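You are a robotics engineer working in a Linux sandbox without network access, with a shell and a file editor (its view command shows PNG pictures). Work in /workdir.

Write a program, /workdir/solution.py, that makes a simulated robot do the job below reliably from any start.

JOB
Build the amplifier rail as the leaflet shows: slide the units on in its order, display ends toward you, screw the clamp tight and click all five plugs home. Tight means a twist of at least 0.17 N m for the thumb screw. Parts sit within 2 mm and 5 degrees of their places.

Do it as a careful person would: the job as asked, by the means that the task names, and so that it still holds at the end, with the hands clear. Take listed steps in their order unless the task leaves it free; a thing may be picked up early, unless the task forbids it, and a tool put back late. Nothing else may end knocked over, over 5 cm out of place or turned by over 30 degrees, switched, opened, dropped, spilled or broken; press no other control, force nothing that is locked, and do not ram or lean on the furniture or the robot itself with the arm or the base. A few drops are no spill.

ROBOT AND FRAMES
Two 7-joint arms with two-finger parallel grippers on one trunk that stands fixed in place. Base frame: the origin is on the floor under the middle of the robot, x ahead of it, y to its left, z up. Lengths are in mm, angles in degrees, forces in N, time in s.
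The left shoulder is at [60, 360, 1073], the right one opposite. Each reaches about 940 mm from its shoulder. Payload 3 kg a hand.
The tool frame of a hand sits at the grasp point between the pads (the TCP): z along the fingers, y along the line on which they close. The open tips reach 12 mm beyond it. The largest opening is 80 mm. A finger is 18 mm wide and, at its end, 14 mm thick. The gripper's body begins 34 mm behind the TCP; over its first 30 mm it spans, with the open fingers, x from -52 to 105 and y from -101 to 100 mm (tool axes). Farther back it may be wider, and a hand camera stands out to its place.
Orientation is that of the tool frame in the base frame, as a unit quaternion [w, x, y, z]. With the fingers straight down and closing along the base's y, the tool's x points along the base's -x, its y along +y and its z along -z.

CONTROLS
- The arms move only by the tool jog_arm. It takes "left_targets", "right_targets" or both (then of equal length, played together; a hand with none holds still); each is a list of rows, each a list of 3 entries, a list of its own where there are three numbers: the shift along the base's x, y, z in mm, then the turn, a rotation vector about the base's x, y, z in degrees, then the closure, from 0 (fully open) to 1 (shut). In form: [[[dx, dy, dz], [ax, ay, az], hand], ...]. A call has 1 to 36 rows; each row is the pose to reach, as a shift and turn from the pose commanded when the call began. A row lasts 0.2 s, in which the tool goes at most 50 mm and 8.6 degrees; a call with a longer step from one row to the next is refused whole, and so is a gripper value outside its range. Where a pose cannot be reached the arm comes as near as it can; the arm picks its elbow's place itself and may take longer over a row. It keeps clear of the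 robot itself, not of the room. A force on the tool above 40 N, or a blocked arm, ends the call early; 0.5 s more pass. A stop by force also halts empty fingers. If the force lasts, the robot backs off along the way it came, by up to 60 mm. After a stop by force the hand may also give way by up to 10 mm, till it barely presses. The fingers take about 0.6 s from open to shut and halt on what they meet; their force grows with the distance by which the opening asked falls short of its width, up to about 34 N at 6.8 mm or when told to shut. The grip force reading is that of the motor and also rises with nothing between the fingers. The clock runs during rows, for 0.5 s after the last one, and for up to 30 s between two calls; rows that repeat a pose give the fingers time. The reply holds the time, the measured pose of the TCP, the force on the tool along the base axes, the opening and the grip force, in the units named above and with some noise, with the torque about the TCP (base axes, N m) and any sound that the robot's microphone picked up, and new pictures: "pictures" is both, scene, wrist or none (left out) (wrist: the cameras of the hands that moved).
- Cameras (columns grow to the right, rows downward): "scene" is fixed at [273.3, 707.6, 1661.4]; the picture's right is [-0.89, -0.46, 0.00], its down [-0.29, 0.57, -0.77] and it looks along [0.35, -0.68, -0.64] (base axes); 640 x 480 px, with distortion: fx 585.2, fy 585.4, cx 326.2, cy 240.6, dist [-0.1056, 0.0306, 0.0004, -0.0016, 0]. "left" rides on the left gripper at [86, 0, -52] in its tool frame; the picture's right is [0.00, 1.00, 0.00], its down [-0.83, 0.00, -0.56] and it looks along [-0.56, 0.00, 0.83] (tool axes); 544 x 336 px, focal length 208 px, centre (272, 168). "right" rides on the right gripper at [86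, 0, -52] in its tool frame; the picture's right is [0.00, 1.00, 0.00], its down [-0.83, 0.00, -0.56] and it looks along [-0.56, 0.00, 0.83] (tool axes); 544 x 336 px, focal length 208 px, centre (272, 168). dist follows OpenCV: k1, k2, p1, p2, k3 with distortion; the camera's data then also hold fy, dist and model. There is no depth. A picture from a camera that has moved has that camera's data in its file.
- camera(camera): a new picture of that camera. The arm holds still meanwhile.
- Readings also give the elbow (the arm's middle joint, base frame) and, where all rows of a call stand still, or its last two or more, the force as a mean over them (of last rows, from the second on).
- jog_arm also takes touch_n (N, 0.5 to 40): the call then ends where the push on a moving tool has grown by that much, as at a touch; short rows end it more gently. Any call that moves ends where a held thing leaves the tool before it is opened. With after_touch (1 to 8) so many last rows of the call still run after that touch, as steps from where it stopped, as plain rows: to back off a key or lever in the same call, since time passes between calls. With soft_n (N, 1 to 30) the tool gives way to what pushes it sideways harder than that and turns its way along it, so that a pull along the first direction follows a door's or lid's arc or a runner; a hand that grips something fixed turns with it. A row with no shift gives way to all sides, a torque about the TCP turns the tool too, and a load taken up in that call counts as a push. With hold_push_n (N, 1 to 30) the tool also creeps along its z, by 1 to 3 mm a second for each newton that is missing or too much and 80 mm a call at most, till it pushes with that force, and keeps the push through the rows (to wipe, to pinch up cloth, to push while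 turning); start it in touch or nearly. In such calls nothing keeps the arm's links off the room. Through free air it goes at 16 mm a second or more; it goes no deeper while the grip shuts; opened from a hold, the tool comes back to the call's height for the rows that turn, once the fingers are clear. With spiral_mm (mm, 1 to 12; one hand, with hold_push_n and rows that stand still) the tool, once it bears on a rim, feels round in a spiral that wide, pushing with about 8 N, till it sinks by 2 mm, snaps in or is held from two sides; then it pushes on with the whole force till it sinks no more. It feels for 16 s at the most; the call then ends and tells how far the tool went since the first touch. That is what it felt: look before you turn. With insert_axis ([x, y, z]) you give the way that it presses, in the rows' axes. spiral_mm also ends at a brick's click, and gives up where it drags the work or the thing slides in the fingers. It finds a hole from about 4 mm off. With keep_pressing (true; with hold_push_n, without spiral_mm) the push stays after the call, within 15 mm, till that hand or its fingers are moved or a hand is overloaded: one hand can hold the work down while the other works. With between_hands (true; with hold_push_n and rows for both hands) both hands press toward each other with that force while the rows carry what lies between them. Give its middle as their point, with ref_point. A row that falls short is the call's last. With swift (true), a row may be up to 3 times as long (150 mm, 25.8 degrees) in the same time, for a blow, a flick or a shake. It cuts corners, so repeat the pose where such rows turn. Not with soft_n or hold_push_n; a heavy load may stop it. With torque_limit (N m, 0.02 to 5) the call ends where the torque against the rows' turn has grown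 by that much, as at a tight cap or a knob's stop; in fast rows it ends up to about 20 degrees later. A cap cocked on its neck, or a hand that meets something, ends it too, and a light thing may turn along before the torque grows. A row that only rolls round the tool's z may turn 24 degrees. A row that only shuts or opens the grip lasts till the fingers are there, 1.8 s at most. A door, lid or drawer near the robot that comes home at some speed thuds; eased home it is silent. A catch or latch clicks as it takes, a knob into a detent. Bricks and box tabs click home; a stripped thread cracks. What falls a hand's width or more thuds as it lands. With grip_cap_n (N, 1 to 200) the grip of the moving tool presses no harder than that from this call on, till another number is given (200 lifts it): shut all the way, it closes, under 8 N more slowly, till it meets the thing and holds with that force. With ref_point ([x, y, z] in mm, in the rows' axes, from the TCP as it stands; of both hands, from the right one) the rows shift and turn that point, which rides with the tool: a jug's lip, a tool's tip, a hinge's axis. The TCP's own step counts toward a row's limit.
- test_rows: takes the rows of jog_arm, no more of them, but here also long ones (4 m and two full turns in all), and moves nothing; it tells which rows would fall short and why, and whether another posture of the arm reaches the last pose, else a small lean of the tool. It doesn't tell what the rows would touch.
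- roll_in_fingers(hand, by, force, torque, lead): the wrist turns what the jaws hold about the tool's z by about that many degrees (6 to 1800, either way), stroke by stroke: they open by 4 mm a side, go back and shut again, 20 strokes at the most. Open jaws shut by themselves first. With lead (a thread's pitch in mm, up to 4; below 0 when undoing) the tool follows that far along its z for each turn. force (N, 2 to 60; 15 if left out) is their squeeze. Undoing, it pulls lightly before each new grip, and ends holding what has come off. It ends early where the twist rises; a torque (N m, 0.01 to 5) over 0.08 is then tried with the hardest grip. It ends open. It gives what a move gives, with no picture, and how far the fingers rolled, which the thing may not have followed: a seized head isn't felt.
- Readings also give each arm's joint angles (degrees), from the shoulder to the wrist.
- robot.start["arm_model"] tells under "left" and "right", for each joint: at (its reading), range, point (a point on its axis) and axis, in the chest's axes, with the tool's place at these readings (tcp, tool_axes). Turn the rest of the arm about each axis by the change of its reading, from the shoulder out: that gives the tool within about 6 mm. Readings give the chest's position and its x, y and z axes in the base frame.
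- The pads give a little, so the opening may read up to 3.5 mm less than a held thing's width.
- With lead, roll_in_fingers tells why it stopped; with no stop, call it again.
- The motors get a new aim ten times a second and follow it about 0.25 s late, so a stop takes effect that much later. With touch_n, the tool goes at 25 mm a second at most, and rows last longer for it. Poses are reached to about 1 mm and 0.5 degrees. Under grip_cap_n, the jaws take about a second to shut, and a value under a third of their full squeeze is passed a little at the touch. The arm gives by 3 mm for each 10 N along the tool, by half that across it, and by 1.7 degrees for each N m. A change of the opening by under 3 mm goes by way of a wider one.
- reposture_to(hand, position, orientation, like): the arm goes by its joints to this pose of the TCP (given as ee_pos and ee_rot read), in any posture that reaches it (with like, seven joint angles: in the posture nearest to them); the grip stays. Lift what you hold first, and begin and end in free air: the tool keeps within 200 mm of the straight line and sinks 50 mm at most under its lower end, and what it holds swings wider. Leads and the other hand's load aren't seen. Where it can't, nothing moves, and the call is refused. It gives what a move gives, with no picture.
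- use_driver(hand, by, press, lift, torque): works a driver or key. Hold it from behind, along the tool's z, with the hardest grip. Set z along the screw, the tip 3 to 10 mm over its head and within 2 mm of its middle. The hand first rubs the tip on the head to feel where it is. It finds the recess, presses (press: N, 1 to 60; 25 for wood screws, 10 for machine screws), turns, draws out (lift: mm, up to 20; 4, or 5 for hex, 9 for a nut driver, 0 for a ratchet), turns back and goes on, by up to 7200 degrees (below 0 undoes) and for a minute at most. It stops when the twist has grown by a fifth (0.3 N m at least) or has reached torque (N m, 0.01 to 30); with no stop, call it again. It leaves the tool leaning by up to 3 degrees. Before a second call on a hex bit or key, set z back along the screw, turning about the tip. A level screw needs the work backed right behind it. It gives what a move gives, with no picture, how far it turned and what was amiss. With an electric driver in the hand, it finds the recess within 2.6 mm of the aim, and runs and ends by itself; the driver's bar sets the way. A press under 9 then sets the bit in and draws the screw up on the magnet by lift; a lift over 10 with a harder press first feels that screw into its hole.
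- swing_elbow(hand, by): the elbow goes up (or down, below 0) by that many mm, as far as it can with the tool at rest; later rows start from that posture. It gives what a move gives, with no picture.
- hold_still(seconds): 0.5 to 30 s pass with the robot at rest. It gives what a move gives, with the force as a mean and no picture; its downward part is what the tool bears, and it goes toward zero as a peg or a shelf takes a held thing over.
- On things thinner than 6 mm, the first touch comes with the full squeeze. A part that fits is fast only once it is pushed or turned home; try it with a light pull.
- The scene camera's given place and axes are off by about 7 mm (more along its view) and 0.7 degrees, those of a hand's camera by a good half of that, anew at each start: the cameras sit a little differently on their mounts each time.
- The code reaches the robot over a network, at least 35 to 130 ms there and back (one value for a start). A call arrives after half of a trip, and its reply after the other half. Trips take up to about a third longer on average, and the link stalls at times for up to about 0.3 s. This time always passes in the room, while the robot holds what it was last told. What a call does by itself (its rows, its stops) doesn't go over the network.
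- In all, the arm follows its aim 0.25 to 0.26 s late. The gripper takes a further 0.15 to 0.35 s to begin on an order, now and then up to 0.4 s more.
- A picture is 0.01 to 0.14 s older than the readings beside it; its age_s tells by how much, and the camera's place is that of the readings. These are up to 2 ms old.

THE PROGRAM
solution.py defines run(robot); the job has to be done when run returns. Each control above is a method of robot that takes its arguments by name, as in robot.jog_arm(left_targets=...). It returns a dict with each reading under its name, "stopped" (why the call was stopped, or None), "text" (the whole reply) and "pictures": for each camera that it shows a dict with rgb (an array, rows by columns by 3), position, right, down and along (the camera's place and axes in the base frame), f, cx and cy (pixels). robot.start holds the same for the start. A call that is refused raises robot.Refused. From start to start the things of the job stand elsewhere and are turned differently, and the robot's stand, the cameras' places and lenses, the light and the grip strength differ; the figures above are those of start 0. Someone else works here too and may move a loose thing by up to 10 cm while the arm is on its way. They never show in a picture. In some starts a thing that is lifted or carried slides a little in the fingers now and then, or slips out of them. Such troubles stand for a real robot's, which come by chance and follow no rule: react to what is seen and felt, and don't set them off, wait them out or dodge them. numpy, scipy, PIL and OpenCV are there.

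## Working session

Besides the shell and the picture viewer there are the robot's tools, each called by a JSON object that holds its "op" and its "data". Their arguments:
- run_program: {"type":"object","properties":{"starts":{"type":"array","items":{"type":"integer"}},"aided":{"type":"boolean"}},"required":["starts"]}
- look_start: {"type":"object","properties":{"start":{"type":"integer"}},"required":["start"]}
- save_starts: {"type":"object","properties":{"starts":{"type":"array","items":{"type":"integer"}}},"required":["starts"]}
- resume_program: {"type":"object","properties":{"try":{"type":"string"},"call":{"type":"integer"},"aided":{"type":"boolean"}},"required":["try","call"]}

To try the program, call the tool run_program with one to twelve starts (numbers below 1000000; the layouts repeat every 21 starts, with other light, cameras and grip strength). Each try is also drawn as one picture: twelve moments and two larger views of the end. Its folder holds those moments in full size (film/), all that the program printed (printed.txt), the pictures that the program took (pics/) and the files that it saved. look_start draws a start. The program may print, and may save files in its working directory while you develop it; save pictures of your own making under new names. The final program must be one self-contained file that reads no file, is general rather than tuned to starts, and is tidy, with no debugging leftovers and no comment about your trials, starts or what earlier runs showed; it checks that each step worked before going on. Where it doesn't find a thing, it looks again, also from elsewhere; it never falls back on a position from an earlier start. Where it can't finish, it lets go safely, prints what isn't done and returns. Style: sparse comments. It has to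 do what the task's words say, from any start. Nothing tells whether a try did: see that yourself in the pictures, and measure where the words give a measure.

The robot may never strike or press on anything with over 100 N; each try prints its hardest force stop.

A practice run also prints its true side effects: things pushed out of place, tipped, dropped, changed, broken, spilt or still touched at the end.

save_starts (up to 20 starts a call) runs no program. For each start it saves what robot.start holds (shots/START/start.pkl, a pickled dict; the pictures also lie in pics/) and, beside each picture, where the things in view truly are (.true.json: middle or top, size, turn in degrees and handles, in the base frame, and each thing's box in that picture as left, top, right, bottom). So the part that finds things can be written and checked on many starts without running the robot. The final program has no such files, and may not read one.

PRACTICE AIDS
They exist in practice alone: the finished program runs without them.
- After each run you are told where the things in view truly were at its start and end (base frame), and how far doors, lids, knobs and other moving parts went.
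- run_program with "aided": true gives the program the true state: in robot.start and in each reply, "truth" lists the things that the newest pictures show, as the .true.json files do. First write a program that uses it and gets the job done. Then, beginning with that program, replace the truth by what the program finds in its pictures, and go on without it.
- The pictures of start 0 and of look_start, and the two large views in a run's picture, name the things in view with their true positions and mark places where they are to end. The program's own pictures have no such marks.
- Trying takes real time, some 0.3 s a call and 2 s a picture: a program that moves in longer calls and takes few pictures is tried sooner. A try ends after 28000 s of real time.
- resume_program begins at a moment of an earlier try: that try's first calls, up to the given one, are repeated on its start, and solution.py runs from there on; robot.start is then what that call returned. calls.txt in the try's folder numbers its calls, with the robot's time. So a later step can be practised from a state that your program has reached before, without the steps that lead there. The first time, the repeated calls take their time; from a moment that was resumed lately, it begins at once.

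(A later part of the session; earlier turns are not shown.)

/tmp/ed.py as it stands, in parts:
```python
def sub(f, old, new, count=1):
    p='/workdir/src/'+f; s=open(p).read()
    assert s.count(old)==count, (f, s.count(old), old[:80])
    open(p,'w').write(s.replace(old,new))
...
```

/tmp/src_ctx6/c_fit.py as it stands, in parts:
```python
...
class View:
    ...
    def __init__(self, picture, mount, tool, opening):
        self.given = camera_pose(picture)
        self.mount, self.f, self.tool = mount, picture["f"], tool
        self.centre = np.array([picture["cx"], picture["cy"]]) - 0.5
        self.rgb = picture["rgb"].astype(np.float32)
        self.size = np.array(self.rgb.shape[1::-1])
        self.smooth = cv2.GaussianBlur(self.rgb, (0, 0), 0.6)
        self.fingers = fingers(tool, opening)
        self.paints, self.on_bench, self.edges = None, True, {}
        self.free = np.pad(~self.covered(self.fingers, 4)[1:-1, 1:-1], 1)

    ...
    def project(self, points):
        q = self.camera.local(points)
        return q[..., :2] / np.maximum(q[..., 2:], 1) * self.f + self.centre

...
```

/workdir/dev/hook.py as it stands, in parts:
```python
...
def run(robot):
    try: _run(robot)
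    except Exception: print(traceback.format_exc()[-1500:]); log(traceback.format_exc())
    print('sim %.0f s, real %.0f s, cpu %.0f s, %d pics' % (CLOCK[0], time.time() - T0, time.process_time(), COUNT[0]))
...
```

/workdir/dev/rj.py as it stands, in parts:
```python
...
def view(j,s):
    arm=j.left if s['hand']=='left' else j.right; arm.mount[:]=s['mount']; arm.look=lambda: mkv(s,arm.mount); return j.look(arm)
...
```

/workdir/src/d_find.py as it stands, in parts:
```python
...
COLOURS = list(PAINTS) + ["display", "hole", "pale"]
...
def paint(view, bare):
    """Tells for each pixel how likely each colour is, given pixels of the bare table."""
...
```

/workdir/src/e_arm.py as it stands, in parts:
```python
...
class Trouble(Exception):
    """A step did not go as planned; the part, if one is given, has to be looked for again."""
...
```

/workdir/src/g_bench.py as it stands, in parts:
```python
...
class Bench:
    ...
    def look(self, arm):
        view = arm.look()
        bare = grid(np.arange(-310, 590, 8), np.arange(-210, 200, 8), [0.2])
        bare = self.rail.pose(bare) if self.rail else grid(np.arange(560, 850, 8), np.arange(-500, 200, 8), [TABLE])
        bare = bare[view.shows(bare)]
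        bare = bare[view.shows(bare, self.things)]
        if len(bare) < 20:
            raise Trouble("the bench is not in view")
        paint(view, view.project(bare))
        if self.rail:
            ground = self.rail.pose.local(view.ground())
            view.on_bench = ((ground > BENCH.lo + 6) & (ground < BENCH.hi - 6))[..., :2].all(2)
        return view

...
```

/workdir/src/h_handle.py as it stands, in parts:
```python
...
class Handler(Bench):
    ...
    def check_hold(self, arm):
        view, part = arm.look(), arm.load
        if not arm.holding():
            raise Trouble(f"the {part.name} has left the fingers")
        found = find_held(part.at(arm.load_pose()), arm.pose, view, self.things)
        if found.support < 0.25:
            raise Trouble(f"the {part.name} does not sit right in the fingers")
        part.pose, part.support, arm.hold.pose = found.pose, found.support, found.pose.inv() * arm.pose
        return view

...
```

```bash
cd /workdir && cat src/d_find.py
```

```text
# ---------------------------------------------------------------- finding things

# Brightness, red tint and green tint against the bare table (logarithms), and their spreads.
PAINTS = {
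    "table": ((0, 0, 0), (0.08, 0.018, 0.014)),
    "shade": ((-0.3, 0, 0), (0.25, 0.025, 0.018)),
    "white": ((0.27, 0.03, 0.005), (0.13, 0.022, 0.016)),
    "beige": ((0, 0.085, 0.013), (0.3, 0.024, 0.016)),
    "grey": ((-0.25, -0.058, -0.007), (0.22, 0.02, 0.016)),
    "steel": ((-0.25, -0.12, -0.005), (0.35, 0.045, 0.02)),
    "plate": ((-0.85, -0.075, -0.012), (0.3, 0.03, 0.022)),
    "black": ((-1.25, 0, 0), (0.27, 0.035, 0.025)),
    "blue": ((-0.65, -1.05, -0.04), (0.35, 0.3, 0.09)),
    "red": ((-0.85, 1.05, -0.5), (0.35, 0.3, 0.11)),
    "yellow": ((-0.4, 1.3, 0.48), (0.35, 0.35, 0.14)),
    "teal": ((-0.6, -0.85, 0.42), (0.35, 0.25, 0.13)),
    "green": ((-0.6, -0.2, 0.55), (0.35, 0.13, 0.18)),
    "orange": ((-0.4, 1.3, -0.05), (0.35, 0.35, 0.12)),
}
COLOURS = list(PAINTS) + ["display", "hole", "pale"]


def blur(image, sigma):
    return cv2.GaussianBlur(np.asarray(image, np.float32), (0, 0), sigma)


def paint(view, bare):
    """Tells for each pixel how likely each colour is, given pixels of the bare table."""
    def tints(sigma):
        return np.log(blur(view.rgb, sigma) + 4) @ np.float32([[1 / 3, 1, -0.5], [1 / 3, 0, 1], [1 / 3, -1, -0.5]])

    seen = np.dstack([tints(0.7)[..., :1], tints(1.3)[..., 1:]])
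    seen -= np.median(sample(seen, bare), 0)
    for limits in ((0.45, 0.05, 0.03), (0.15, 0.035, 0.025)):
        plain = (np.abs(seen) < limits).all(2)[::2, ::2, None]
        drift = blur(seen[::2, ::2] * plain, 9) / (blur(plain, 9)[..., None] + 0.03)
        seen -= cv2.resize(drift, tuple(view.size))
    odds = np.array([np.exp(-0.5 * (((seen - np.float32(mean)) / np.float32(spread)) ** 2).sum(2)) / np.prod(spread) ** 0.5
                     for mean, spread in PAINTS.values()], np.float32)
    odds /= odds.sum(0) + 0.05
    dark = np.clip(-2 * seen[..., 0] - 1, 0, 1)
    dull = np.clip(2.2 - 2.5 * np.hypot(seen[..., 1], seen[..., 2]), 0, 1)
    view.paints = (255 * np.concatenate([odds, [dark * dull, dark, odds[2] + odds[3]]])).astype(np.uint8)


def edge_maps(view, reach):
    """The clearness of the edges within reach of each pixel, for eight directions."""
    if reach not in view.edges:
        dx, dy = (cv2.Sobel(view.smooth, cv2.CV_32F, *order, scale=0.125) for order in ((1, 0), (0, 1)))
        xx, yy, xy = (dx * dx).sum(2), (dy * dy).sum(2), (dx * dy).sum(2)
        slope, across = np.sqrt(xx + yy), np.arctan2(2 * xy, xx - yy)
        clear = np.clip(1.6 * slope / (slope + 2 + 0.025 * view.smooth.mean(2)) - 0.45, 0, 1)
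        clear *= np.clip(slope / (cv2.dilate(slope, np.ones((3, 3))) + 1e-6), 0, 1) ** 2
        disc = cv2.getStructuringElement(cv2.MORPH_ELLIPSE, (2 * reach - 1,) * 2)
        maps = [blur(cv2.dilate(clear * np.maximum(-np.cos(across - k * np.pi / 4), 0) ** 2, disc), 0.6 * reach)
                for k in range(8)]
        view.edges[reach] = (255 * np.array(maps)).astype(np.uint8)
    return view.edges[reach]


class Looks:
    """Points on a shape's edges, on its skin and just around it, with the directions they show from."""
    WAYS = np.float32(Rotation.random(400, 0).apply(Z))

    def __init__(self, shape):
        chance, body = np.random.default_rng(0), [Thing("", shape, Pose())]
        edges = chance.permutation(len(shape.points))[:110]
        skin, colours, area = [], [], shape.size @ np.roll(shape.size, 1)
        for lo, hi, colour in zip(shape.lo, shape.hi, shape.colours):
            for axis, level in [(a, side[a]) for a in range(3) for side in (lo, hi)]:
                count = round((150 if colour in ("hole", "display") else 60) * np.delete(hi - lo, axis).prod() / area)
                spots = lo + (hi - lo) * chance.uniform(0.15, 0.85, (count, 3))
                spots[:, axis] = level
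                skin += list(spots)
                colours += [COLOURS.index(colour)] * count
        halo = shape.middle + (shape.size + 9) * chance.uniform(-0.5, 0.5, (3000, 3))
        halo = halo[np.abs(shape.depth(halo) - 3.8) < 1][:90]
        self.tangents, self.edges, self.skin = np.float32(shape.tangents[edges]), len(edges), len(edges) + len(skin)
        self.colours = np.int32([0] * len(edges) + colours + [COLOURS.index(shape.colours[0])] * len(halo))
        points = np.vstack([shape.points[edges], skin, halo])
        self.shown = np.array([~hidden(points, shape.middle + 1e4 * way, body) for way in self.WAYS])
        self.shown[:, self.skin:] &= [~hidden(halo, shape.middle - 1e4 * way, body) for way in self.WAYS]
        self.points = np.float32(points - shape.middle)

    def score(self, turns, middles, views, reach, every=1):
        """How well each of the poses explains the pictures."""
        sums, counts = np.zeros((2, 3, len(turns)))
        n, skin = -(-self.edges // every), -(-self.skin // every)
        points, tangents, colours = self.points[::every].T, self.tangents[::every].T, self.colours[::every][n:]
        for view in views:
            camera, (width, height) = view.camera, view.size
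            R, p = np.float32(camera.R.T @ turns), np.float32(camera.local(middles))
            (x, y, z), (dx, dy, dz) = ((R.transpose(1, 0, 2).reshape(-1, 3) @ a).reshape(3, len(R), -1) for a in (points, tangents))
            z = np.maximum(z + p[:, 2:], 1)
            x, y = (x + p[:, :1]) / z, (y + p[:, 1:2]) / z
            u, v = (np.clip(a * view.f + c + 0.5, 0, top - 1).astype(np.int32) for a, c, top in zip((x, y), view.centre.tolist(), view.size.tolist()))
            pixel = v * width + u
            shown = self.shown[(np.einsum("ni,nij->nj", -p, R) @ self.WAYS.T).argmax(1), ::every] & view.free.take(pixel)
            way = np.rint(np.arctan2(dy - y[:, :n] * dz, dx - x[:, :n] * dz) * (8 / np.pi)).astype(np.int32) & 7
            found = np.hstack([edge_maps(view, reach).take(way * width * height + pixel[:, :n]),
                               view.paints.take(colours * width * height + pixel[:, n:])])
            sums += np.add.reduceat(found * shown, [0, n, skin], 1, np.int32).T
            counts += np.add.reduceat(shown, [0, n, skin], 1, np.int32).T
        return [1, 0.6, -0.6] @ (sums / (counts + 6 / every)) / 255


looks = functools.cache(Looks)


def rate(thing, views):
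    thing.score = looks(thing.shape).score(thing.pose.R[None], thing.middle[None], views, 1)[0]
    return thing.quality


def calibrate(thing, views):
    """Finds how the camera sits on its mount, from pictures of one level thing from several sides."""
    chance, best, mount = np.random.default_rng(0), np.zeros((1, 6)), views[0].mount
    mount[:] = 0
    for reach, scale in ((3, 1), (3, 0.7), (3, 0.5), (2, 0.3), (2, 0.2), (1, 0.1)):
        tries = chance.choice(best, 1500) + chance.normal(0, scale, (1500, 6)) * (10, 10, 1.2, 4, 4, 4)
        turns, middles = turn(tries[:, 2:3] * Z, 1) @ thing.pose.R, thing.middle + tries[:, :2] @ [X, Y]
        scores = sum(looks(thing.shape).score(turns, middles - tries[:, 3:] @ v.camera.R.T, [v], reach) for v in views)
        best = tries[np.argsort(-scores)[:30]]
    i = scores.argmax()
    thing.pose, mount[:3] = Pose(middles[i] - turns[i] @ thing.shape.middle, turns[i]), tries[i, 3:]
    fit([thing], views, reaches=(3, 2, 2, 1.5, 1.5, 1.5), mounts=[mount])
    return rate(thing, views)


def rests(name):
    """The turns in which a thing can lie on a level surface."""
    if name == "screw":
        return [turn(Y, 78.6), turn(Y, 180)]
    if name in ("rail", "board", "leaflet"):
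        return [turn(X, -30 * (name == "leaflet"))]
    return [turn(X, a) for a in (0, 90, 180, 270)] + [turn(Y, a) for a in (90, 270)]


def drop(shape, R):
    """The height of a shape's middle above the surface that it rests on."""
    return -((shape.points - shape.middle) @ R[2]).min() if shape.size.max() < 200 else R[2] @ shape.middle


def grid(*axes):
    return np.stack(np.meshgrid(*axes, indexing="ij"), -1).reshape(-1, len(axes))


def floor(points, things):
    """The height of whatever lies under the points."""
    top = np.full(len(points), TABLE)
    for thing in things:
        if thing.pose.R[2, 2] > 0.99:
            p = thing.pose.local(points)[:, None, :2]
            over = ((p > thing.shape.lo[:, :2]) & (p < thing.shape.hi[:, :2])).all(2)
            top = np.maximum(top, (over * (thing.pose.p[2] + thing.shape.hi[:, 2])).max(1))
    return top


def best_views(point, views, others, count=5):
    views = [v for v in views if v.inside(v.project(point), 10) and v.shows(point[None], others)[0]]
    return sorted(views, key=lambda v: np.linalg.norm(v.camera.p - point))[:count]


def search(name, turns, middles, views, others, loose=False, spread=4.0):
    """Improves the most likely of these poses at random, then fits the best ones."""
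    shape, chance = SHAPES[name], np.random.default_rng(0)
    score, found = looks(shape).score, []
    free = np.array([1, 1, loose]), np.array([loose, loose, 1])
    scores = np.concatenate([score(turns[i:i + 800], middles[i:i + 800], views, 3, 2) for i in range(0, len(turns), 800)])
    for keep, reach, scale in ((60, 3, 1), (40, 3, 0.7), (24, 2, 0.5), (16, 2, 0.3), (10, 1, 0.2), (8, 1, 0.12)):
        pick, tries = np.argsort(-scores)[:keep], 40 if loose else 14
        steps = chance.normal(0, spread * scale, (2, len(pick), tries, 3)) * (np.arange(tries) > 0)[:, None]
        middles = middles[pick, None] + steps[0] * free[0]
        twist = (steps[1] * free[1] * 100 / shape.size.max()).reshape(-1, 3)
        turns = turn(twist, 1).reshape(len(pick), tries, 3, 3) @ turns[pick, None]
        scores = score(turns.reshape(-1, 3, 3), middles.reshape(-1, 3), views, reach).reshape(len(pick), tries)
        pick = np.arange(len(pick)), scores.argmax(1)
        turns, middles, scores = turns[pick], middles[pick], scores[pick]
    for i in np.argsort(-scores)[:3]:
        found.append(Thing(name, shape, Pose(middles[i] - turns[i] @ shape.middle, turns[i]), FREE if loose else FLAT))
        fit(found[-1:], views, others, (2, 1.5, 1.5))
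        rate(found[-1], views)
    return max(found, key=lambda thing: thing.quality)


def seam(thing, views):
    """How much more clearly the end unit's seam shows where this pose has it than on the other side."""
    lines = np.zeros(2)
    for view in views if thing.name == "end unit" else ():
        eye = thing.pose.local(view.camera.p)
        face, strips = [6 * np.sign(eye[0])], np.arange(-3, 3.1, 0.25)[:, None]
        upright = grid(face, [11], np.arange(9, 34, 0.7))[:, None] + strips * Y
        level = grid(face, np.arange(13, 29, 0.7), [26.5])[:, None] + strips * Z
        both = thing.pose(np.vstack([upright, level]) * np.reshape([1, 1, 1, 1, -1, 1], (2, 1, 1, 3)))
        if abs(unit(eye)[0]) > 0.45 and view.shows(both[:, :, 12].reshape(-1, 3)).all():
            grey = np.log(sample(view.rgb, view.project(both)).mean(3) + 4)
            lines += np.median(np.abs(2 * grey[..., 4:-4] - grey[..., :-8] - grey[..., 8:]).max(2), 1)
    return np.clip(np.log((lines[0] + 0.01) / (lines[1] + 0.01)), -1, 1)


def best_twin(thing, views, others, lead=0.0):
    """The best of the half turns that leave a thing's outline nearly the same; upright, if in doubt."""
    if thing.name == "screw":
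        axis = thing.pose.R[:, 2]
        level = unit(np.cross(Z, axis) + 1e-6 * np.cross(X, axis))
        thing.pose.R = np.array([np.cross(level, axis), level, axis]).T
    if thing.name not in PARTS or thing.name == "screw":
        return thing
    middle = Pose(thing.shape.middle)
    twins = [thing.at(thing.pose * middle * Pose(R=turn(axis, 180)) * middle.inv()) for axis in (X, Y, Z)]
    for twin in twins:
        fit([twin], views, others, (2, 1.5, 1.5))
        rate(twin, views)
    return max([thing] + twins, key=lambda twin: merit(twin, others) + 0.15 * seam(twin, views) + lead * (twin is thing))


def clearance(thing, others):
    """How far the thing is from all that could bear it."""
    gaps = [gap(thing, other) for other in others if other.name != "leaflet"]
    return min(gaps + [thing.pose(thing.shape.points)[:, 2].min() - TABLE])


def merit(thing, others):
    """The thing's quality, less what speaks against its pose: hovering, sinking in, lying upside down."""
    return thing.quality - 0.06 * np.clip(abs(clearance(thing, others)) - 1.2, 0, 5) + 0.04 * thing.pose.R[2, 2]


def search_at(name, spot, views, others):
    """The thing whose coloured body is near that spot, lying flat unless a tilt explains the pictures better."""
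    shape, small, chance = SHAPES[name], name in PARTS, np.random.default_rng(0)
    views = best_views(spot, views, others)
    if len(views) < 2:
        return None
    extent = (shape.hi[0] - shape.lo[0]).max()
    steps = np.linspace(-1, 1, 5) * (3 + extent / 7) if small else np.linspace(-1, 1, 15) * extent / 3.5
    spots, body = spot + grid(steps, steps, [0]), (shape.lo[0] + shape.hi[0]) / 2 - shape.middle
    spots[:, 2] = floor(spots, others)
    level = np.array([turn(Z, a) @ R for R in rests(name) for a in range(0, 360, 15 if small else 6)])
    middles = np.vstack([spots - R @ body * [1, 1, 0] + drop(shape, R) * Z for R in level])
    found = [best_twin(search(name, np.repeat(level, len(spots), 0), middles, views, others), views, others)]
    if small and merit(found[0], others) < CERTAIN and any(gap(found[0], o) < 10 for o in others):
        near_level = turn(chance.normal(0, 8, (5000, 3)), 1) @ chance.choice(level[:24], 5000)
        for turns in (near_level, Rotation.random(12000, 0).as_matrix()):
            middles = spot + chance.normal(0, steps[-1] / 2, (len(turns), 3)) - turns @ body
            found.append(best_twin(search(name, turns, middles, views, others, loose=True), views, others))
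    return max(found, key=lambda thing: merit(thing, others) + 0.08 * (thing.slack is FLAT))


def spots_for(name, views, area, others):
    """The places in the area where most views agree on the thing's colour, best first."""
    shape = SHAPES[name]
    axes = [np.arange(*limits, 4.0) for limits in area] + [TABLE + np.array([6, 15, 24, 33, 45, 58])]
    spots = grid(*axes)
    total, weights = np.zeros(len(spots)), np.full(len(spots), 0.3)
    for view in views:
        u, v = np.clip(view.project(spots) + 0.5, 0, view.size - 1).astype(int).T
        alike = view.covered([o for o in others if o.name in ALIKE.get(name, ()) + ("leaflet",)], 2)
        likely = view.paints[COLOURS.index(shape.colours[0])] * (view.on_bench & ~alike)
        weight = view.free[v, u] * (200 / np.linalg.norm(spots - view.camera.p, axis=1)) ** 2
        total += weight * likely[v, u] / 255
        weights += weight
    votes = (total / weights).reshape([len(a) for a in axes])
    smooth = blur(votes.max(2) ** 2, (shape.hi[0] - shape.lo[0]).max() / 24)
    peaks = sorted(np.argwhere((smooth == ndimage.maximum_filter(smooth, 7)) & (smooth > 0.01)), key=lambda ij: -smooth[tuple(ij)])
    spots = [spots.reshape(*votes.shape, 3)[i, j, votes[i, j].argmax()] for i, j in peaks]
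    return [spot for spot in spots if all(o.shape.depth(o.pose.local([spot]))[0] > 1 for o in others)]


def possible(thing, others):
    """Tells whether the thing neither hovers nor lies inside another."""
    inside = [other.shape.depth(other.pose.local([thing.middle]))[0] < 2.5 for other in others if other.name != "rail"]
    return -7 < clearance(thing, others) < 5 and not any(inside)


def find(name, views, area, others):
    best = None
    for spot in spots_for(name, views, area, others)[:4]:
        thing = search_at(name, spot, views, others)
        if not thing or not possible(thing, others):
            continue
        if thing.quality > max(best.quality if best else 0, PLAUSIBLE + 0.15 * (thing.slack is FREE)):
            best = thing
            if best.quality > CERTAIN:
                break
    return best


def find_held(part, tool, view, others):
    """The part as it sits between the pads now. It is likelier to have sunk than to have turned or gone sideways."""
    axes = pad_axes(tool.R)
    slides = grid(np.arange(-6, 7, 2), np.arange(-24, 3, 1.5), np.arange(-21, 22, 3))
    turns = turn(slides[:, 2:] * axes[:, 1], 1)
    middles = tool.p + turns @ (part.middle - tool.p) + slides[:, :2] @ axes[:, [0, 2]].T
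    turns = turns @ part.pose.R
    i = (looks(part.shape).score(turns, middles, [view], 2) - np.abs(slides) @ [0.01, 0.003, 0.004]).argmax()
    starts = [(part.pose.moved(-sunk * axes[:, 2]), 0.1) for sunk in (0, 2, 4, 7, 10)]
    starts += [(part.pose, 3), (Pose(middles[i] - turns[i] @ part.shape.middle, turns[i]), 1)]
    guesses = [Thing(part.name, part.shape, pose, slack([mm, 1, 2], [0.5, 5, 0.5], axes, tool.p - pose.p))
               for pose, mm in starts]
    for guess in guesses:
        fit([guess], [view], others)

    def worth(guess):
        change = guess.pose * part.pose.inv()
        along, _, up = np.abs((change(tool.p) - tool.p) @ axes)
        shown = min(1, guess.seen / (guesses[0].seen + 1))
        return guess.support * shown ** 0.5 - min(0.1 * along, 0.12) - 0.004 * up - 0.006 * change.apart(Pose())[1]

    return max(guesses, key=worth)


def find_leaflet(rail, views):
    """Its panels repeat and its edge is a double line, so shifted fits are weighed against each other."""
    shape, R = SHAPES["leaflet"], rail.pose.R @ rests("leaflet")[0]

    def whiteness(leaflet):
        points, white = leaflet.pose(grid(np.arange(-200, 201, 8), [0], np.arange(3, 60, 5))), COLOURS.index("white")
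        paper = [sample(view.paints[white], view.project(points))[view.shows(points, [rail])] for view in views]
        return np.concatenate(paper + [[0]]).mean() / 255

    def shifted(leaflet, xs, ys):
        out = [leaflet.at(leaflet.pose.moved(shift)) for shift in grid(xs, ys) @ [leaflet.pose.R[:, 0], rail.pose.R[:, 1]]]
        for thing in out:
            fit([thing], views, [rail], (3, 2, 1.5, 1.5))
        return out

    middles = rail.pose(grid(np.arange(-100, 260, 8), np.arange(140, 330, 6), [drop(shape, R)]))
    turns = [turn(Z, a) @ R for a in np.arange(-15, 16, 2.5)]
    near = sorted(views, key=lambda v: -v.shows(rail.pose(grid(np.arange(-150, 300, 20), [170], [30, 60]))).sum())[:5]
    best = search("leaflet", np.repeat(turns, len(middles), 0), np.tile(middles, (len(turns), 1)), near, [rail])
    best = max(shifted(best, 100.5 * np.arange(-2, 3), [0]), key=lambda thing: thing.support + whiteness(thing))
    for xs, ys in (([0], range(-15, 16, 5)), (range(-20, 21, 5), [0]), ([0], range(-10, 11, 5))):
        best = max(shifted(best, xs, ys), key=lambda thing: thing.support)
    return best


ALIKE = {"board": ("rail",), "end unit": ("board",), "gateway": ("board",), "white plug": ("clamp", "white plug")}
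CERTAIN, CLEAR, PLAUSIBLE = 1.25, 1.0, 0.7
```

```bash
cd /workdir && cat src/b_shapes.py src/f_plan.py; cat dev/ed.py dev/lg.sh; cat dev/rj.py
```

```text
# ---------------------------------------------------------------- shapes

class Shape:
    """Boxes and round parts about z, with points along the edges that a picture shows."""

    def __init__(self, step=2.5):
        self.step, self.rounds, self.colours = step, [], []
        self.lo, self.hi, self.points, self.tangents = (np.zeros((0, 3)) for _ in range(4))

    def line(self, *corners):
        for a, b in zip(np.array(corners[:-1], float), np.array(corners[1:], float)):
            count = max(1, round(np.linalg.norm(b - a) / self.step))
            share = (np.arange(count)[:, None] + 1) / (count + 1)
            self.points = np.vstack([self.points, a + share * (b - a)])
            self.tangents = np.vstack([self.tangents, np.tile(unit(b - a), (count, 1))])
        return self

    def frame(self, x, y, z):
        return self.line(*[(x[i], y[j], z) for i, j in ((0, 0), (1, 0), (1, 1), (0, 1), (0, 0))])

    def ring(self, radius, z, x=0.0, y=0.0):
        a = np.linspace(0, 2 * np.pi, max(8, round(6.3 * radius / self.step)), endpoint=False)
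        c, s = np.cos(a), np.sin(a)
        self.points = np.vstack([self.points, np.c_[x + radius * c, y + radius * s, z + 0 * a]])
        self.tangents = np.vstack([self.tangents, np.c_[-s, c, 0 * a]])
        return self

    def solid(self, x, y, z, colour=None):
        self.lo = np.vstack([self.lo, [min(x), min(y), min(z)]])
        self.hi = np.vstack([self.hi, [max(x), max(y), max(z)]])
        self.colours.append(colour)
        return self

    def box(self, x, y, z, colour=None, floor=True):
        for i, j in itertools.product(x, y):
            self.line((i, j, z[0]), (i, j, z[1]))
        if floor:
            self.frame(x, y, z[0])
        return self.frame(x, y, z[1]).solid(x, y, z, colour)

    def patch(self, x, y, z):
        return self.frame(x, y, z).solid(x, y, (z - 1, z + 0.2), "hole")

    def round(self, radius, z, colour=None):
        self.rounds.append((radius, z))
        for a, b in ((0.94, 0.34), (0.71, 0.71), (0.34, 0.94)):
            self.solid(span(2 * a * radius), span(2 * b * radius), z, colour)
        return self.ring(radius, z[0]).ring(radius, z[1])

    def depth(self, points):
        """How far the points lie outside the shape."""
        out = np.maximum(self.lo - points[:, None], points[:, None] - self.hi)
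        return (np.linalg.norm(np.maximum(out, 0), axis=2) + np.minimum(out.max(2), 0)).min(1)

    def corners(self):
        return np.array([c for lo, hi in zip(self.lo, self.hi) for c in itertools.product(*zip(lo, hi))])

    def probes(self):
        return np.vstack([self.points, self.corners, (self.lo + self.hi) / 2])

    def middle(self):
        return (self.lo.min(0) + self.hi.max(0)) / 2

    def size(self):
        return self.hi.max(0) - self.lo.min(0)

    def radius(self):
        return np.linalg.norm(self.size) / 2

    def outline(self, eye):
        points, tangents = [self.points], [self.tangents]
        for radius, z in self.rounds:
            heights = np.arange(z[0] + 1, z[1], self.step / 2)
            spread = np.arccos(min(1.0, radius / (np.hypot(*eye[:2]) + 1e-9)))
            for a in np.arctan2(eye[1], eye[0]) + np.array([spread, -spread]):
                points.append(heights[:, None] * Z + [radius * np.cos(a), radius * np.sin(a), 0])
                tangents.append(np.tile(Z, (len(heights), 1)))
        return np.vstack(points), np.vstack(tangents)


def span(width, middle=0.0):
    return middle - width / 2, middle + width / 2


def slack(mm, degrees, axes=np.eye(3), lever=(0, 0, 0)):
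    """How firmly a fit keeps a pose, from its spreads along and about these axes at the end of the lever."""
    rows = np.block([[axes.T, np.radians(np.cross(lever, axes.T))], [np.zeros((3, 3)), axes.T]])
    rows /= np.r_[np.broadcast_to(mm, 3), np.broadcast_to(degrees, 3)][:, None]
    return rows.T @ rows


FLAT = slack([20, 20, 0.01], [0.01, 0.01, 30])
FREE = slack(10, 20)
MOUNT_SLACK = slack(3, 0.5)


class Thing:
    def __init__(self, name, shape, pose, give=FLAT):
        self.name, self.shape, self.pose, self.slack = name, shape, pose, give
        self.support = self.seen = self.score = 0
        self.trusted, self.stuck, self.doubts = False, False, 0

    @property
    def middle(self):
        return self.pose(self.shape.middle)

    @property
    def quality(self):
        return self.score + self.support

    def at(self, pose):
        return Thing(self.name, self.shape, pose, self.slack)


def gap(a, b, beyond=30.0):
    """The distance between two things, where it is under the given one."""
    if b.shape.depth(b.pose.local(a.middle[None]))[0] - a.shape.radius > beyond:
        return beyond
    ab = b.pose.inv() * a.pose
    return min(b.shape.depth(ab(a.shape.probes)).min(), a.shape.depth(ab.local(b.shape.probes)).min())


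def fingers(tool, opening):
    out = []
    for side in (1, -1):
        root = tool * Pose([0, side * opening / 2, 0], turn(Z, 90 - 90 * side))
        out += [Thing("finger", FINGER_TIP, root), Thing("finger", FINGER_STEM, root * STEM)]
    return out


FINGER_TIP = Shape(3).box(span(18), (0, 14.5), (-9, 12))
FINGER_STEM = Shape(4).box(span(22), (-5, 5), (-40, 0))
STEM = Pose([0, 11, -7], turn(X, 25))
HAND = (Shape(6).box(span(54), span(202), (-112, -35)).box((-53, -27), span(34), (-83, -46))
        .box((27, 92), span(26), (-105, -76)))
CAMERA = Shape(6).box(span(25), span(27), span(27))
CAMERA_PLACE = Pose([94.3, 0, -66.2], turn(Y, -34))
DOT = Shape().solid(span(1), span(1), span(1))


def slider(width, length, height, colour):
    """A body with the slot that runs on the rail."""
    x = span(width)
    shape = Shape(3).box(x, span(length), (0, height), colour, floor=False)
    for k in (1, -1):
        end, hook = k * length / 2, k * 14.5
        shape.line((x[0], hook, 0), (x[0], end, 0), (x[1], end, 0), (x[1], hook, 0))
        shape.line((k * x[1], -17, SLOT), (k * x[1], 17, SLOT))
    return shape


def amplifier(colour):
    shape = slider(12, 72, 36, colour).patch(span(6.6), span(12.6, SOCKET), 36)
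    return shape.frame(span(10), (-34, 6), 37.6).solid(span(10), (-34, 6), (36, 37.6), "display")


def end_unit():
    """It has no display, but the same seam as the others on the side of the sockets."""
    shape = slider(12, 72, 36, "black").line((-6, 11, SLOT), (-6, 11, 36), (6, 11, 36), (6, 11, SLOT))
    return shape.line((-6, 11, 26.5), (-6, 36, 26.5)).line((6, 11, 26.5), (6, 36, 26.5))


def plug(width, length, colour, screws):
    body = Shape(2).box(span(width), span(length), (TONGUE, 24), colour)
    for y in screws:
        body.ring(1.3, 24, 0, y)
    return body.box(span(width - 4), span(length - 6), (0, TONGUE), colour)


def rail_shape():
    shape = Shape(4).solid((-27, 179.8), span(96), (0, PLATE), "plate")
    shape.box((-11, 0), span(51.4), (PLATE, 46.3), "yellow", floor=False)
    for x in (-27, 179.8):
        shape.line((x, -40, PLATE), (x, 40, PLATE))
    for k in (1, -1):
        shape.line((-19, k * 48, PLATE), (171.8, k * 48, PLATE))
        shape.line((0, k * 17.5, FLANGE), (120.4, k * 17.5, FLANGE), (127.7, k * 13.4, FLANGE))
        shape.line((0, k * 12, FLANGE), (120.4, k * 12, FLANGE))
        shape.solid((0, 120.4), (k * 12, k * 17.5), (FLANGE - 1, FLANGE), "steel")
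        shape.solid((0, 165), (k * 12, k * 13.4), (PLATE, FLANGE), "steel")
        shape.ring(3.3, 9, -17.6, k * 39).ring(3.3, 9, 170.3, k * 39)
    shape.line((108, -30, PLATE), (116.5, -34.2, PLATE), (116.5, -25.8, PLATE), (108, -30, PLATE))
    return shape.ring(7.5, 20.2, BOSS).solid(span(13, BOSS), span(13), (PLATE, 20.2), "orange")


def leaflet_shape():
    shape = Shape(8).solid(span(420), (0, 25), (0, 300), "white")
    for x in (-210, -201, -100.5, 0, 100.5, 201, 210):
        shape.line((x, 0, 10), (x, 0, 185))
    for z in (1, 8, 95):
        shape.line((-205, 0, z), (205, 0, z))
    return shape


TABLE, PLATE, FLANGE, SLOT, SOCKET, TONGUE, BOSS = 740.0, 6.0, 21.0, 6.0, 23.0, 8.0, 93.6
SHAPES = {
    "rail": rail_shape(),
    "leaflet": leaflet_shape(),
    "board": Shape(4).box(span(136), span(110), (0, 26), "plate"),
    "gateway": slider(24, 72, 36, "grey").patch(span(8.6), span(18.6, SOCKET), 36),
    **{f"{colour} amplifier": amplifier(colour) for colour in ("blue", "red", "yellow", "teal")},
    "end unit": end_unit(),
    "clamp": slider(18, 50, 20, "pale").ring(3.4, 20),
    "screw": Shape(2).round(12, (44, 58), "orange").round(6, (22, 44), "steel").round(3, (0, 22), "steel"),
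    "green plug": plug(12, 24, "green", (-8, -4, 0, 4, 8)),
    "white plug": plug(10, 18, "pale", (-5, 0, 5)),
}
PARTS = [name for name in SHAPES if name not in ("rail", "leaflet", "board")] + ["white plug"] * 3
SLIDERS = {"gateway": 12.2, "blue amplifier": 30.3, "red amplifier": 42.4, "yellow amplifier": 54.4,
           "teal amplifier": 66.5, "end unit": 78.5, "clamp": 93.5}

# The bench, the walls around it and the room that the assembly takes, in the rail's frame.
LANE = (Shape(6).solid((0, 168), span(76), (PLATE + 1, 72)).solid((-4, 168), span(116), (27, 72))
        .solid((84, 168), span(96), (17, 27)))
BENCH = Shape().solid((-325, 603), (-220, 375), (-40, 0))
WALLS = (Shape().solid((613, 700), (-900, 450), (0, 1500)).solid((-900, 700), (375, 450), (0, 1500))
         .solid((491, 613), (-1200, -335), (0, 1500)))


# ---------------------------------------------------------------- room and grips

EXTRA_ROOM = {"leaflet": 8, "walls": 12}
MARGINS = (3, 1.5, 0.5)
LEANS = [0] + [side * lean for lean in (15, 22, 30, 35, 40, 45, 50, 55) for side in (-1, 1)]
PAD = grid(np.linspace(-8, 8, 9), [0], np.linspace(-5.5, 11, 9))
HULL = np.vstack([FINGER_TIP.corners * [1, 0, 1], HAND.corners, CAMERA_PLACE(CAMERA.corners)])


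def in_the_way(pieces, things, margin, caution=1.0):
    """The first of the things that leaves one of the pieces too little room."""
    middles = np.array([piece.middle for piece, _ in pieces])
    radii, rooms = np.array([(piece.shape.radius, room + margin) for piece, room in pieces]).T
    for thing in things:
        needs = rooms + caution * EXTRA_ROOM.get(thing.name, 0)
        for i in np.flatnonzero(thing.shape.depth(thing.pose.local(middles)) - radii < needs):
            if gap(pieces[i][0], thing, needs[i] + 1) < needs[i]:
                return thing
    return None


def fits(arm, tool, opening, things, margin):
    """Tells whether the hand can come down and stand there, with that margin to its sides."""
    stages = [(3, margin), (0, min(margin, 0.5))] + [(12, 0.5), (25, 0.5)] * int(abs(tool.R[2, 1]) > 0.05)
    caution = 1 if margin >= 1 else 0.35
    return arm.reaches(tool) and not any(
        in_the_way(arm.pieces(raised(tool, mm), opening), things, room, caution) for mm, room in stages)


def headroom(R, pedestal=0.0):
    """How high over a level surface the tool has to stay when it is turned like this."""
    return (np.where(np.arange(len(HULL)) < 8, 1.3, 4.0 - pedestal) - HULL @ R[2]).max()


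class Grip:
    """The tool's pose in a part's frame and the width between the pads. A twisted grip turns the part as it shuts."""

    def __init__(self, pose, width, twist=0.0):
        self.pose, self.width, self.twist = pose, width, twist

    def tool(self, pose):
        tool = pose * self.pose
        return Pose(tool.p, turn(Z, self.twist) @ tool.R) if self.twist else tool

    def opening(self, margin):
        return min(80.0, self.width + 2 * max(margin, 1) + 3 + abs(self.twist) * (0.5 + 0.7 * abs(self.pose.R[2, 0])))

    def fits(self, arm, pose, things, margin):
        """Tells whether there is room for the open hand, and the pads shut on nothing else."""
        tool, others = self.tool(pose), [thing for thing in things if thing.pose is not pose]
        return (fits(arm, tool, self.opening(margin), things, margin)
                and not in_the_way([(finger, 0) for finger in fingers(tool, self.width - 1)], others, min(margin, 0.5)))


def blocks(part):
    """The blocks of a part that pads can pinch, with the axes to close along."""
    body = (part.shape.lo[0], part.shape.hi[0], [0, 1, 2])
    if part.name == "screw":
        boxes = [((-3, -12, 44), (3, 12, 58), [1]), ((-3, -6, 22), (3, 6, 42), [1])]
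    elif "plug" in part.name:
        boxes = [body, (part.shape.lo[1], [*part.shape.hi[1, :2], part.shape.hi[0, 2]], [2])]
    else:
        boxes = [body]
    return [(np.array(lo), np.array(hi), axes) for lo, hi, axes in boxes]


def grips(part):
    """All ways to pinch the part where it lies, the safest first."""
    out, base = [], part.pose(part.shape.points)[:, 2].min()
    for lo, hi, axes in blocks(part):
        middle, half = part.pose((lo + hi) / 2), (hi - lo) / 2
        for axis in axes:
            closing = part.pose.R[:, axis]
            if abs(closing[2]) > 0.65:
                continue
            along = unit(np.cross(closing, Z))
            up = np.cross(along, closing)
            shifts = np.linspace(-1, 1, 9) * (np.abs(along @ part.pose.R) @ half + 7)
            for lean, side in itertools.product(LEANS, (1, -1)):
                down = turn(closing, lean) @ -up
                R = np.array([np.cross(side * closing, down), side * closing, down]).T
                lowest = max(3.0, (base + headroom(R) - middle[2]) / up[2])
                spots = middle + grid(shifts, lowest + np.array([0, 3, 7, 12])) @ [along, up]
                pads = part.pose.local(spots[:, None] + PAD @ R.T)
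                touch = ((pads > lo) & (pads < hi)).all(2)
                for spot, pad, on in zip(spots, pads, touch):
                    if on.sum() >= 8:
                        lever = np.linalg.norm(pad[on].mean(0) - (lo + hi) / 2)
                        cost = 25 / on.sum() + lever / 20 + (lean / 45) ** 2
                        out.append((cost, Grip(part.pose.inv() * Pose(spot, R), 2 * half[axis])))
    return [grip for _, grip in sorted(out, key=lambda pair: pair[0]) if clears(grip, part)]


def twisted_grips(part):
    """Grips across the part's corners, as far as the pads still straighten it."""
    plain = [(grip, heading([grip.width, min(18, np.ptp(grip.pose.local(part.shape.corners)[:, 0]))])) for grip in grips(part)]
    return [Grip(grip.pose, grip.width, twist) for twist in (15, -15, 30, -30, 45, -45, 55, -55)
            for grip, most in plain if abs(twist) < most]


def clears(grip, part):
    """Tells whether the part stays out of the hand's body and, where it is wider than the grip, of the fingers."""
    points = grip.pose.local(part.shape.points)
    between = (np.abs(points[:, 0]) < 11) & (points[:, 2] < 13)
    return points[:, 2].min() > -30 and np.abs(points[between, 1]).max() < grip.width / 2 + 0.5


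EFFORTS = [(margin, grips) for margin in MARGINS] + [(margin, twisted_grips) for margin in MARGINS[1:]]


def mounting_grips(name):
    """The grips with which a part can be put in its place."""
    if name == "screw":
        ways = [([-3.4, 0, 51.7], lean) for lean in (-34, -28)]
    elif "plug" in name:
        ways = [([x, 0, 23.3 + abs(lean) / 7], lean) for lean in (0, -10, 10) for x in (-5, 5)]
    elif name == "clamp":
        ways = [([x, 0, 17], lean) for lean in (0, -10, 10) for x in (-5, 5)]
    else:
        ways = [([0 if name == "gateway" else 5, 0, 27], lean) for lean in (0, 10)]
    width = SHAPES[name].size[1]
    return [Grip(Pose(spot, turn(Y, lean) @ pointing(yaw)), width) for spot, lean in ways for yaw in (180, 0)]


def askew(name, R):
    """How far a part is turned out of the rest from which it gets mounted."""
    return angle(R[2], rests(name)[0][2])


class Place:
    """Where a part belongs in the rail's frame, and the straight way by which it gets there."""

    def __init__(self, name, x, base):
        self.name, self.base = name, base
        if name in SLIDERS:
            self.home, self.out, self.length = np.array([x, 0, SEAT]), X, SET_ON - x
        elif name == "screw":
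            self.home, self.out, self.length = np.array([x, 0, 12.6]), Z, 22.4
        else:
            self.home, self.out, self.length = np.array([x, SOCKET, SEAT + 36 - TONGUE]), Z, TONGUE
        self.yaws = range(0, 360, 30) if name == "screw" else (0, 180) if "plug" in name or name == "clamp" else (0,)
        self.released = 6.4 if name == "screw" else 0

    def pose(self, out=0.0, yaw=0.0):
        return Pose(self.home + out * self.out, turn(Z, yaw))

    def __str__(self):
        return f"{self.name} in the {self.base}" if self.base != "rail" else f"{self.name} on the rail"


SEAT, SET_ON, BOARD_TOP = FLANGE - SLOT, 146.0, 26.0
PLACES = ([Place(name, x, "rail") for name, x in SLIDERS.items()] + [Place("screw", BOSS, "clamp")]
          + [Place("white plug", x, name) for name, x in reversed(SLIDERS.items()) if "amplifier" in name]
          + [Place("green plug", SLIDERS["gateway"], "gateway")])
def sub(f, old, new, count=1):
    p='/workdir/src/'+f; s=open(p).read()
    assert s.count(old)==count, (f, s.count(old), old[:80])
    open(p,'w').write(s.replace(old,new))
def between(f, start, end, new):
    p='/workdir/src/'+f; s=open(p).read()
    assert s.count(start)==1, (f, s.count(start), start)
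    i=s.index(start); j=s.index(end,i) if end else len(s)
    open(p,'w').write(s[:i]+new+s[j:])
#!/bin/bash
# lg.sh run start [from to]
f=/workdir/runs/$(printf %03d $1)_start$2/log.txt
sed -n "${3:-1},${4:-\$}p" $f | sed -e 's/; the commanded pose is now the measured one//; s/ (the readings are from after the stop)//; s/ (right hand)//; s/ (left hand)//; s/stopped: stopped/stopped/; s/the force on the tool changed by as much as was asked.*/touch/; s/  */ /g; s/\[ /[/g; s/ \]/]/g' | grep -v "stops so far: [0-9]*$" | sed "s,hardest press.*stops so far: [0-9]*,," | grep -v '^ *[0-9]* align' | grep -v '^ *[0-9]* check_hold' | cut -c1-${W:-190}
from pv import *
from cal import Fake
def restore(S,i,n):
    s=S[i]; j=Job(Fake(n)); mk=lambda k:[Thing(a,SHAPES[a],Pose(p,R)) for a,p,R in s[k]]
    j.fittings,j.mounted,j.loose=mk('fittings'),mk('mounted'),mk('loose'); j.rail=j.fittings[0]
    j.room=[Thing("bench", BENCH, j.rail.pose), Thing("walls", WALLS, j.rail.pose)]; j.todo=PLACES[len(j.mounted):]
    return j
def view(j,s):
    arm=j.left if s['hand']=='left' else j.right; arm.mount[:]=s['mount']; arm.look=lambda: mkv(s,arm.mount); return j.look(arm)
def d(j,t): return '%s@%s yaw%.0f tilt%.1f q%.2f/%.2f'%(t.name,j.rail.pose.local(t.pose.p).round(1),heading(t.pose.R[:,0]),angle(t.pose.R[:,2],Z),t.score,t.support)
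```

```bash
cd /workdir && cat runs/028_start42/log.txt | cut -c1-220 | head -70; ls runs/028_start42
```

```text
     0  survey 0
    20    tuck 35
    22      = None elbow [ 280.3 -410.9  532.3] 0s
    63    !! the leaflet or the plug board was not found
    63  survey 15
    93    tuck 35
    95      = None elbow [ 235.6 -420.7  533.7] 0s
   137    take_stock [view, view, view] [[ 515.25 1090.53]
 [-629.97  278.21]]
   137      = None 
           rail@[76.4 -0.  23.1] yaw-90 tilt0 q0.72/0.67
           leaflet@[ 73.2 207.6 123.6] yaw-90 tilt30 q0.00/0.42
           board@[-139.5  -10.2   13. ] yaw90 tilt0 q0.77/0.72
           gateway@[475.6 -27.   18.1] yaw56 tilt0 q0.48/0.48
           blue amplifier@[ 410.5 -151.1   18.8] yaw36 tilt0 q0.92/0.55
           red amplifier@[157.3  76.   18.8] yaw39 tilt0 q0.81/0.52
           yellow amplifier@[259.6 -47.7  18.8] yaw-104 tilt0 q0.81/0.57
           teal amplifier@[344.1 -59.4  18.8] yaw-168 tilt0 q0.78/0.57
           end unit@[354.6 182.   18. ] yaw-26 tilt0 q0.70/0.49
           clamp@[289.8  32.3  10. ] yaw145 tilt0 q0.83/0.55
           screw@[-158.9 -131.     8.8] yaw99 tilt79 q0.62/0.59
           green plug@[-29.8  83.4  12. ] yaw-24 tilt0 q0.73/0.42
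           white plug@[ 13.9 -99.8   5. ] yaw-81 tilt90 q0.69/0.59
           white plug@[-41.2  45.9  12. ] yaw134 tilt0 q0.67/0.54
           white plug@[-147.6   76.7   12. ] yaw-133 tilt0 q0.51/0.53
           white plug@[-215.9   84.3   12. ] yaw-115 tilt0 q0.50/0.49 missing [] mounts [-0.11  2.05  0.32  0.05 -0.06 -0.37] [ 1.08  0.2   0.03 -0.01 -0.07 -0.1 ] 65s
   137  slide_on gateway on the rail
   137    plan_shift red amplifier@[157.3  76.   18.8] yaw39 tilt0 q0.81/0.52 3
   137      = [right, grip[-3.2  0.  24. ] z[ 0.37 -0.   -0.93] w72, pose[ 150. -150.    0.]]  0s
   137    hover right red amplifier@[157.3  76.   18.8] yaw39 tilt0 q0.81/0.52 grip[-3.2  0.  24. ] z[ 0.37 -0.   -0.93] w72 3
   175      pic 32
   175      seen red amplifier@[156.6  76.9  18.8] yaw39 tilt0 q0.94/0.70
   175      = [red amplifier@[156.6  76.9  18.8] yaw39 tilt0 q0.94/0.70, view]  1s
   175    grasp right red amplifier@[156.6  76.9  18.8] yaw39 tilt0 q0.81/0.52 grip[-3.2  0.  24. ] z[ 0.37 -0.   -0.93] w72
   185      = None w 71.3 F [-0.3  0.2  0.2] 0s
   186    put_down right pose[ 150. -150.    0.]
   194      check_hold right
   194        pic 33
   194  Traceback (most recent call last):
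  File "solution.py", line 2003, in run
    try: _run(robot)
         ~~~~^^^^^^^
  File "solution.py", line 1929, in run
    job.build()
    ~~~~~~~~~^^
  File "solution.py", line 1912, in build
    self.insist(lambda _: step(place), 12)
    ~~~~~~~~~~~^^^^^^^^^^^^^^^^^^^^^^^^^^^
  File "solution.py", line 1901, in insist
    return step(attempt)
  File "solution.py", line 1912, in <lambda>
    self.insist(lambda _: step(place), 12)
                          ~~~~^^^^^^^
  File "solution.py", line 1977, in g
    r = f(self, *a, **k)
  File "solution.py", line 1763, in slide_on
    yaw, in_the_air = self.take(place)
                      ~~~~~~~~~^^^^^^^
  File "solution.py", line 1724, in take
    yaw = self.fetch(place)
  File "solution.py", line 1656, in fetch
    self.clear_lane()
    ~~~~~~~~~~~~~~~^^
  File "solution.py", line 1643, in clear_lane
    self.free(part)
    ~~~~~~~~~^^^^^^
  File "solution.py", line 1629, in free
    return self.shift(part) or any(self.shift(other) for other in self.blockers(part))
           ~~~~~~~~~~^^^^^^
  File "solution.py", line 1614, in shift
calls.txt
film
film.png
log.txt
pics
printed.txt
shots.pk
solution.py
```

```bash
cd /workdir/dev && cat > /tmp/e1.py <<'E'
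from ed import *
sub('c_fit.py','''        self.paints, self.on_bench, self.edges = None, True, {}
''','''        self.paints, self.on_bench, self.edges = np.zeros((len(COLOURS), *self.rgb.shape[:2]), np.uint8), True, {}
''')
sub('g_bench.py','''        if len(bare) < 20:
            raise Trouble("the bench is not in view")
        paint(view, view.project(bare))
''','''        if len(bare) >= 20:
            paint(view, view.project(bare))
''')
sub('h_handle.py','view, part = arm.look(), arm.load','view, part = self.look(arm), arm.load')
E
PYTHONPATH=. python /tmp/e1.py && sed -i 's/print(traceback.format_exc()\[-1500:\])/print(traceback.format_exc()[-500:])/' hook.py && cd .. && ./build.sh dev/hook.py && cat dev/pv.py dev/t19.py dev/cal.py | head -120
```

```text
2013 solution.py
"""pv.py run start idx... [-z zoom] : pictures of a run with what the program believed"""
from dv import *
def things(s): return [Thing(n,SHAPES[n],Pose(p,R)) for k in ('fittings','mounted','loose','load') for n,p,R in s[k]]
def render(s,over=True,z=1,box=None,gain=1.3,T=None):
    v=mkv(s,s['mount']); T=things(s) if T is None else T; x0,y0,x1,y1=box or (0,0,544,336)
    im=(255*(v.rgb[y0:y1,x0:x1,::-1]/255)**(1/gain)).astype(np.uint8); im=cv2.resize(im,None,fx=z,fy=z,interpolation=cv2.INTER_CUBIC)
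    for t in T if over else ():
        for p in edge_points(t,v,T)[1]: cv2.circle(im,tuple(np.round(((p-[x0,y0]+.5)*z-.5)*16).astype(int)),7,(255,0,255),-1,cv2.LINE_AA,4)
    return cv2.rotate(im,cv2.ROTATE_180)
if __name__=='__main__':
    import argparse; a=argparse.ArgumentParser(); a.add_argument('n',type=int,nargs='+'); a.add_argument('-z',type=float,default=1); a.add_argument('-b',type=int,nargs=4); a.add_argument('-c',type=int,default=2); a.add_argument('-r',action='store_true'); a=a.parse_args()
    S=shots(*a.n[:2]); ims=[]
    for i in a.n[2:]:
        im=render(S[i],not a.r,a.z,a.b).copy(); cv2.putText(im,str(i),(3,16),0,0.6,(0,255,255),1); ims.append(im)
    mont(ims,a.c)
from rj import *
import time
def fit_held(part, tool, view, others):
    axes = pad_axes(tool.R)
    slides = grid(np.arange(-6, 7, 2), np.arange(-24, 3, 1.5), np.arange(-21, 22, 3))
    turns = turn(slides[:, 2:] * axes[:, 1], 1)
    middles = tool.p + turns @ (part.middle - tool.p) + slides[:, :2] @ axes[:, [0, 2]].T
    turns = turns @ part.pose.R
    i = (looks(part.shape).score(turns, middles, [view], 2) - np.abs(slides) @ [0.01, 0.003, 0.004]).argmax()
    likeliest = Pose(middles[i] - turns[i] @ part.shape.middle, turns[i])
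    starts = [(part.pose.moved(-sunk * axes[:, 2]), 0.1) for sunk in (0, 2, 4, 7, 10)] + [(part.pose, 3), (likeliest, 1)]
    guesses = [Thing(part.name, part.shape, pose, slack([mm, 1, 2], [0.5, 5, 0.5], axes, tool.p - pose.p)) for pose, mm in starts]
    for guess in guesses:
        fit([guess], [view], others, (4, 3, 2, 2, 1.5, 1.5))
        change = guess.pose * part.pose.inv()
        along, _, up = np.abs((change(tool.p) - tool.p) @ axes)
        guess.score = (guess.support * min(1, guess.seen / (guesses[0].seen + 1)) ** 0.5
                       - min(0.1 * along, 0.12) - 0.004 * up - 0.005 * change.apart(Pose())[1])
    return guesses
if __name__=='__main__':
 for run,st in ((27,28),(27,48),(27,50),(27,23),(27,30),(26,22),(26,31),(26,27),(26,29)):
  S=shots(run,st); n=0
  for i,s in enumerate(S):
    if s['name']!='check_hold': continue
    j=restore(S,i,st); v=view(j,s); nme,p,R=s['load'][0]; part=Thing(nme,SHAPES[nme],Pose(p,R)); tool=Pose(s['tcp'],s['R']); t0=time.time()
    G=fit_held(part,tool,v,j.things); ax=pad_axes(tool.R); n+=1
    def dd(g):
        rel=g.pose*part.pose.inv(); return '%s t%.0f s%.2f/%.2f n%d'%(((rel(tool.p)-tool.p)@ax).round(1),rotvec(rel.R)@ax[:,1],g.score,g.support,g.seen)
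    b=max(G,key=lambda g:g.score)
    if b.pose.apart(G[0].pose)[0]>.8 or b.support<.45 or b.pose.apart(part.pose)[0]>2: print(st,i,nme[:8],dd(G[0]),'->',G.index(b),dd(b),'%.1fs'%(time.time()-t0))
  print('--',st,n)
from dv import *
import time
NOM={0:(725,-37),1:(725,-37),2:(775,-37),3:(725,-87),4:(775,-37),5:(725,-87),6:(725,-37),7:(725,-37),8:(775,-37),9:(725,-137),10:(725,-87)}
class Fake:
    def __init__(s,n): s.start=pickle.load(open(f'/workdir/shots/{n%21}/start.pkl','rb'))
def bench(n): return Bench(Fake(n))
def see(b,s):
    arm=b.left if s['hand']=='left' else b.right
    arm.look=lambda: mkv(s,arm.mount)
    return b.look(arm)
if __name__=='__main__':
  b=bench(0); a=b.right; q=np.array([9.4,13.7,5.2,124.9,-1.9,41.5,15.8])
  for q in (q,np.array([-7.9,54.9,-0.3,59.,0.4,66.2,-8.7])):
   for d in (40,70,100):
    q2=a.swivel(q,d); print(d,q2.round(),a.chain(q2)[1][3].round(),(a.chain((q+q2)/2)[0].p-a.chain(q)[0].p).round(1))
  for n in NOM:
    S=shots(23 if n==3 else 24,n); b=bench(n); v=see(b,S[0]); t0=time.time()
    sp=spots_for('rail',[v],((560,950),(-500,200)),[])
    print(n,[(round(x,2),p.round().tolist()) for x,p in sp[:3]])
    for x,p in sp[:3]:
        t=search_at('rail',p,[v],[])
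        if t: print('    ',(t.pose.p[:2]-NOM[n]).round(1),round(heading(t.pose.R[:,0]),1),round(t.score,2),round(t.support,2))
    t=Thing('rail',RAIL,Pose([*NOM[n],740],turn(Z,-90))); fit([t],[v],reaches=(5,4,3,2,1.5)); print('   true',(t.pose.p[:2]-NOM[n]).round(1),round(rate(t,[v]),2),round(t.support,2),round(time.time()-t0,1))
```

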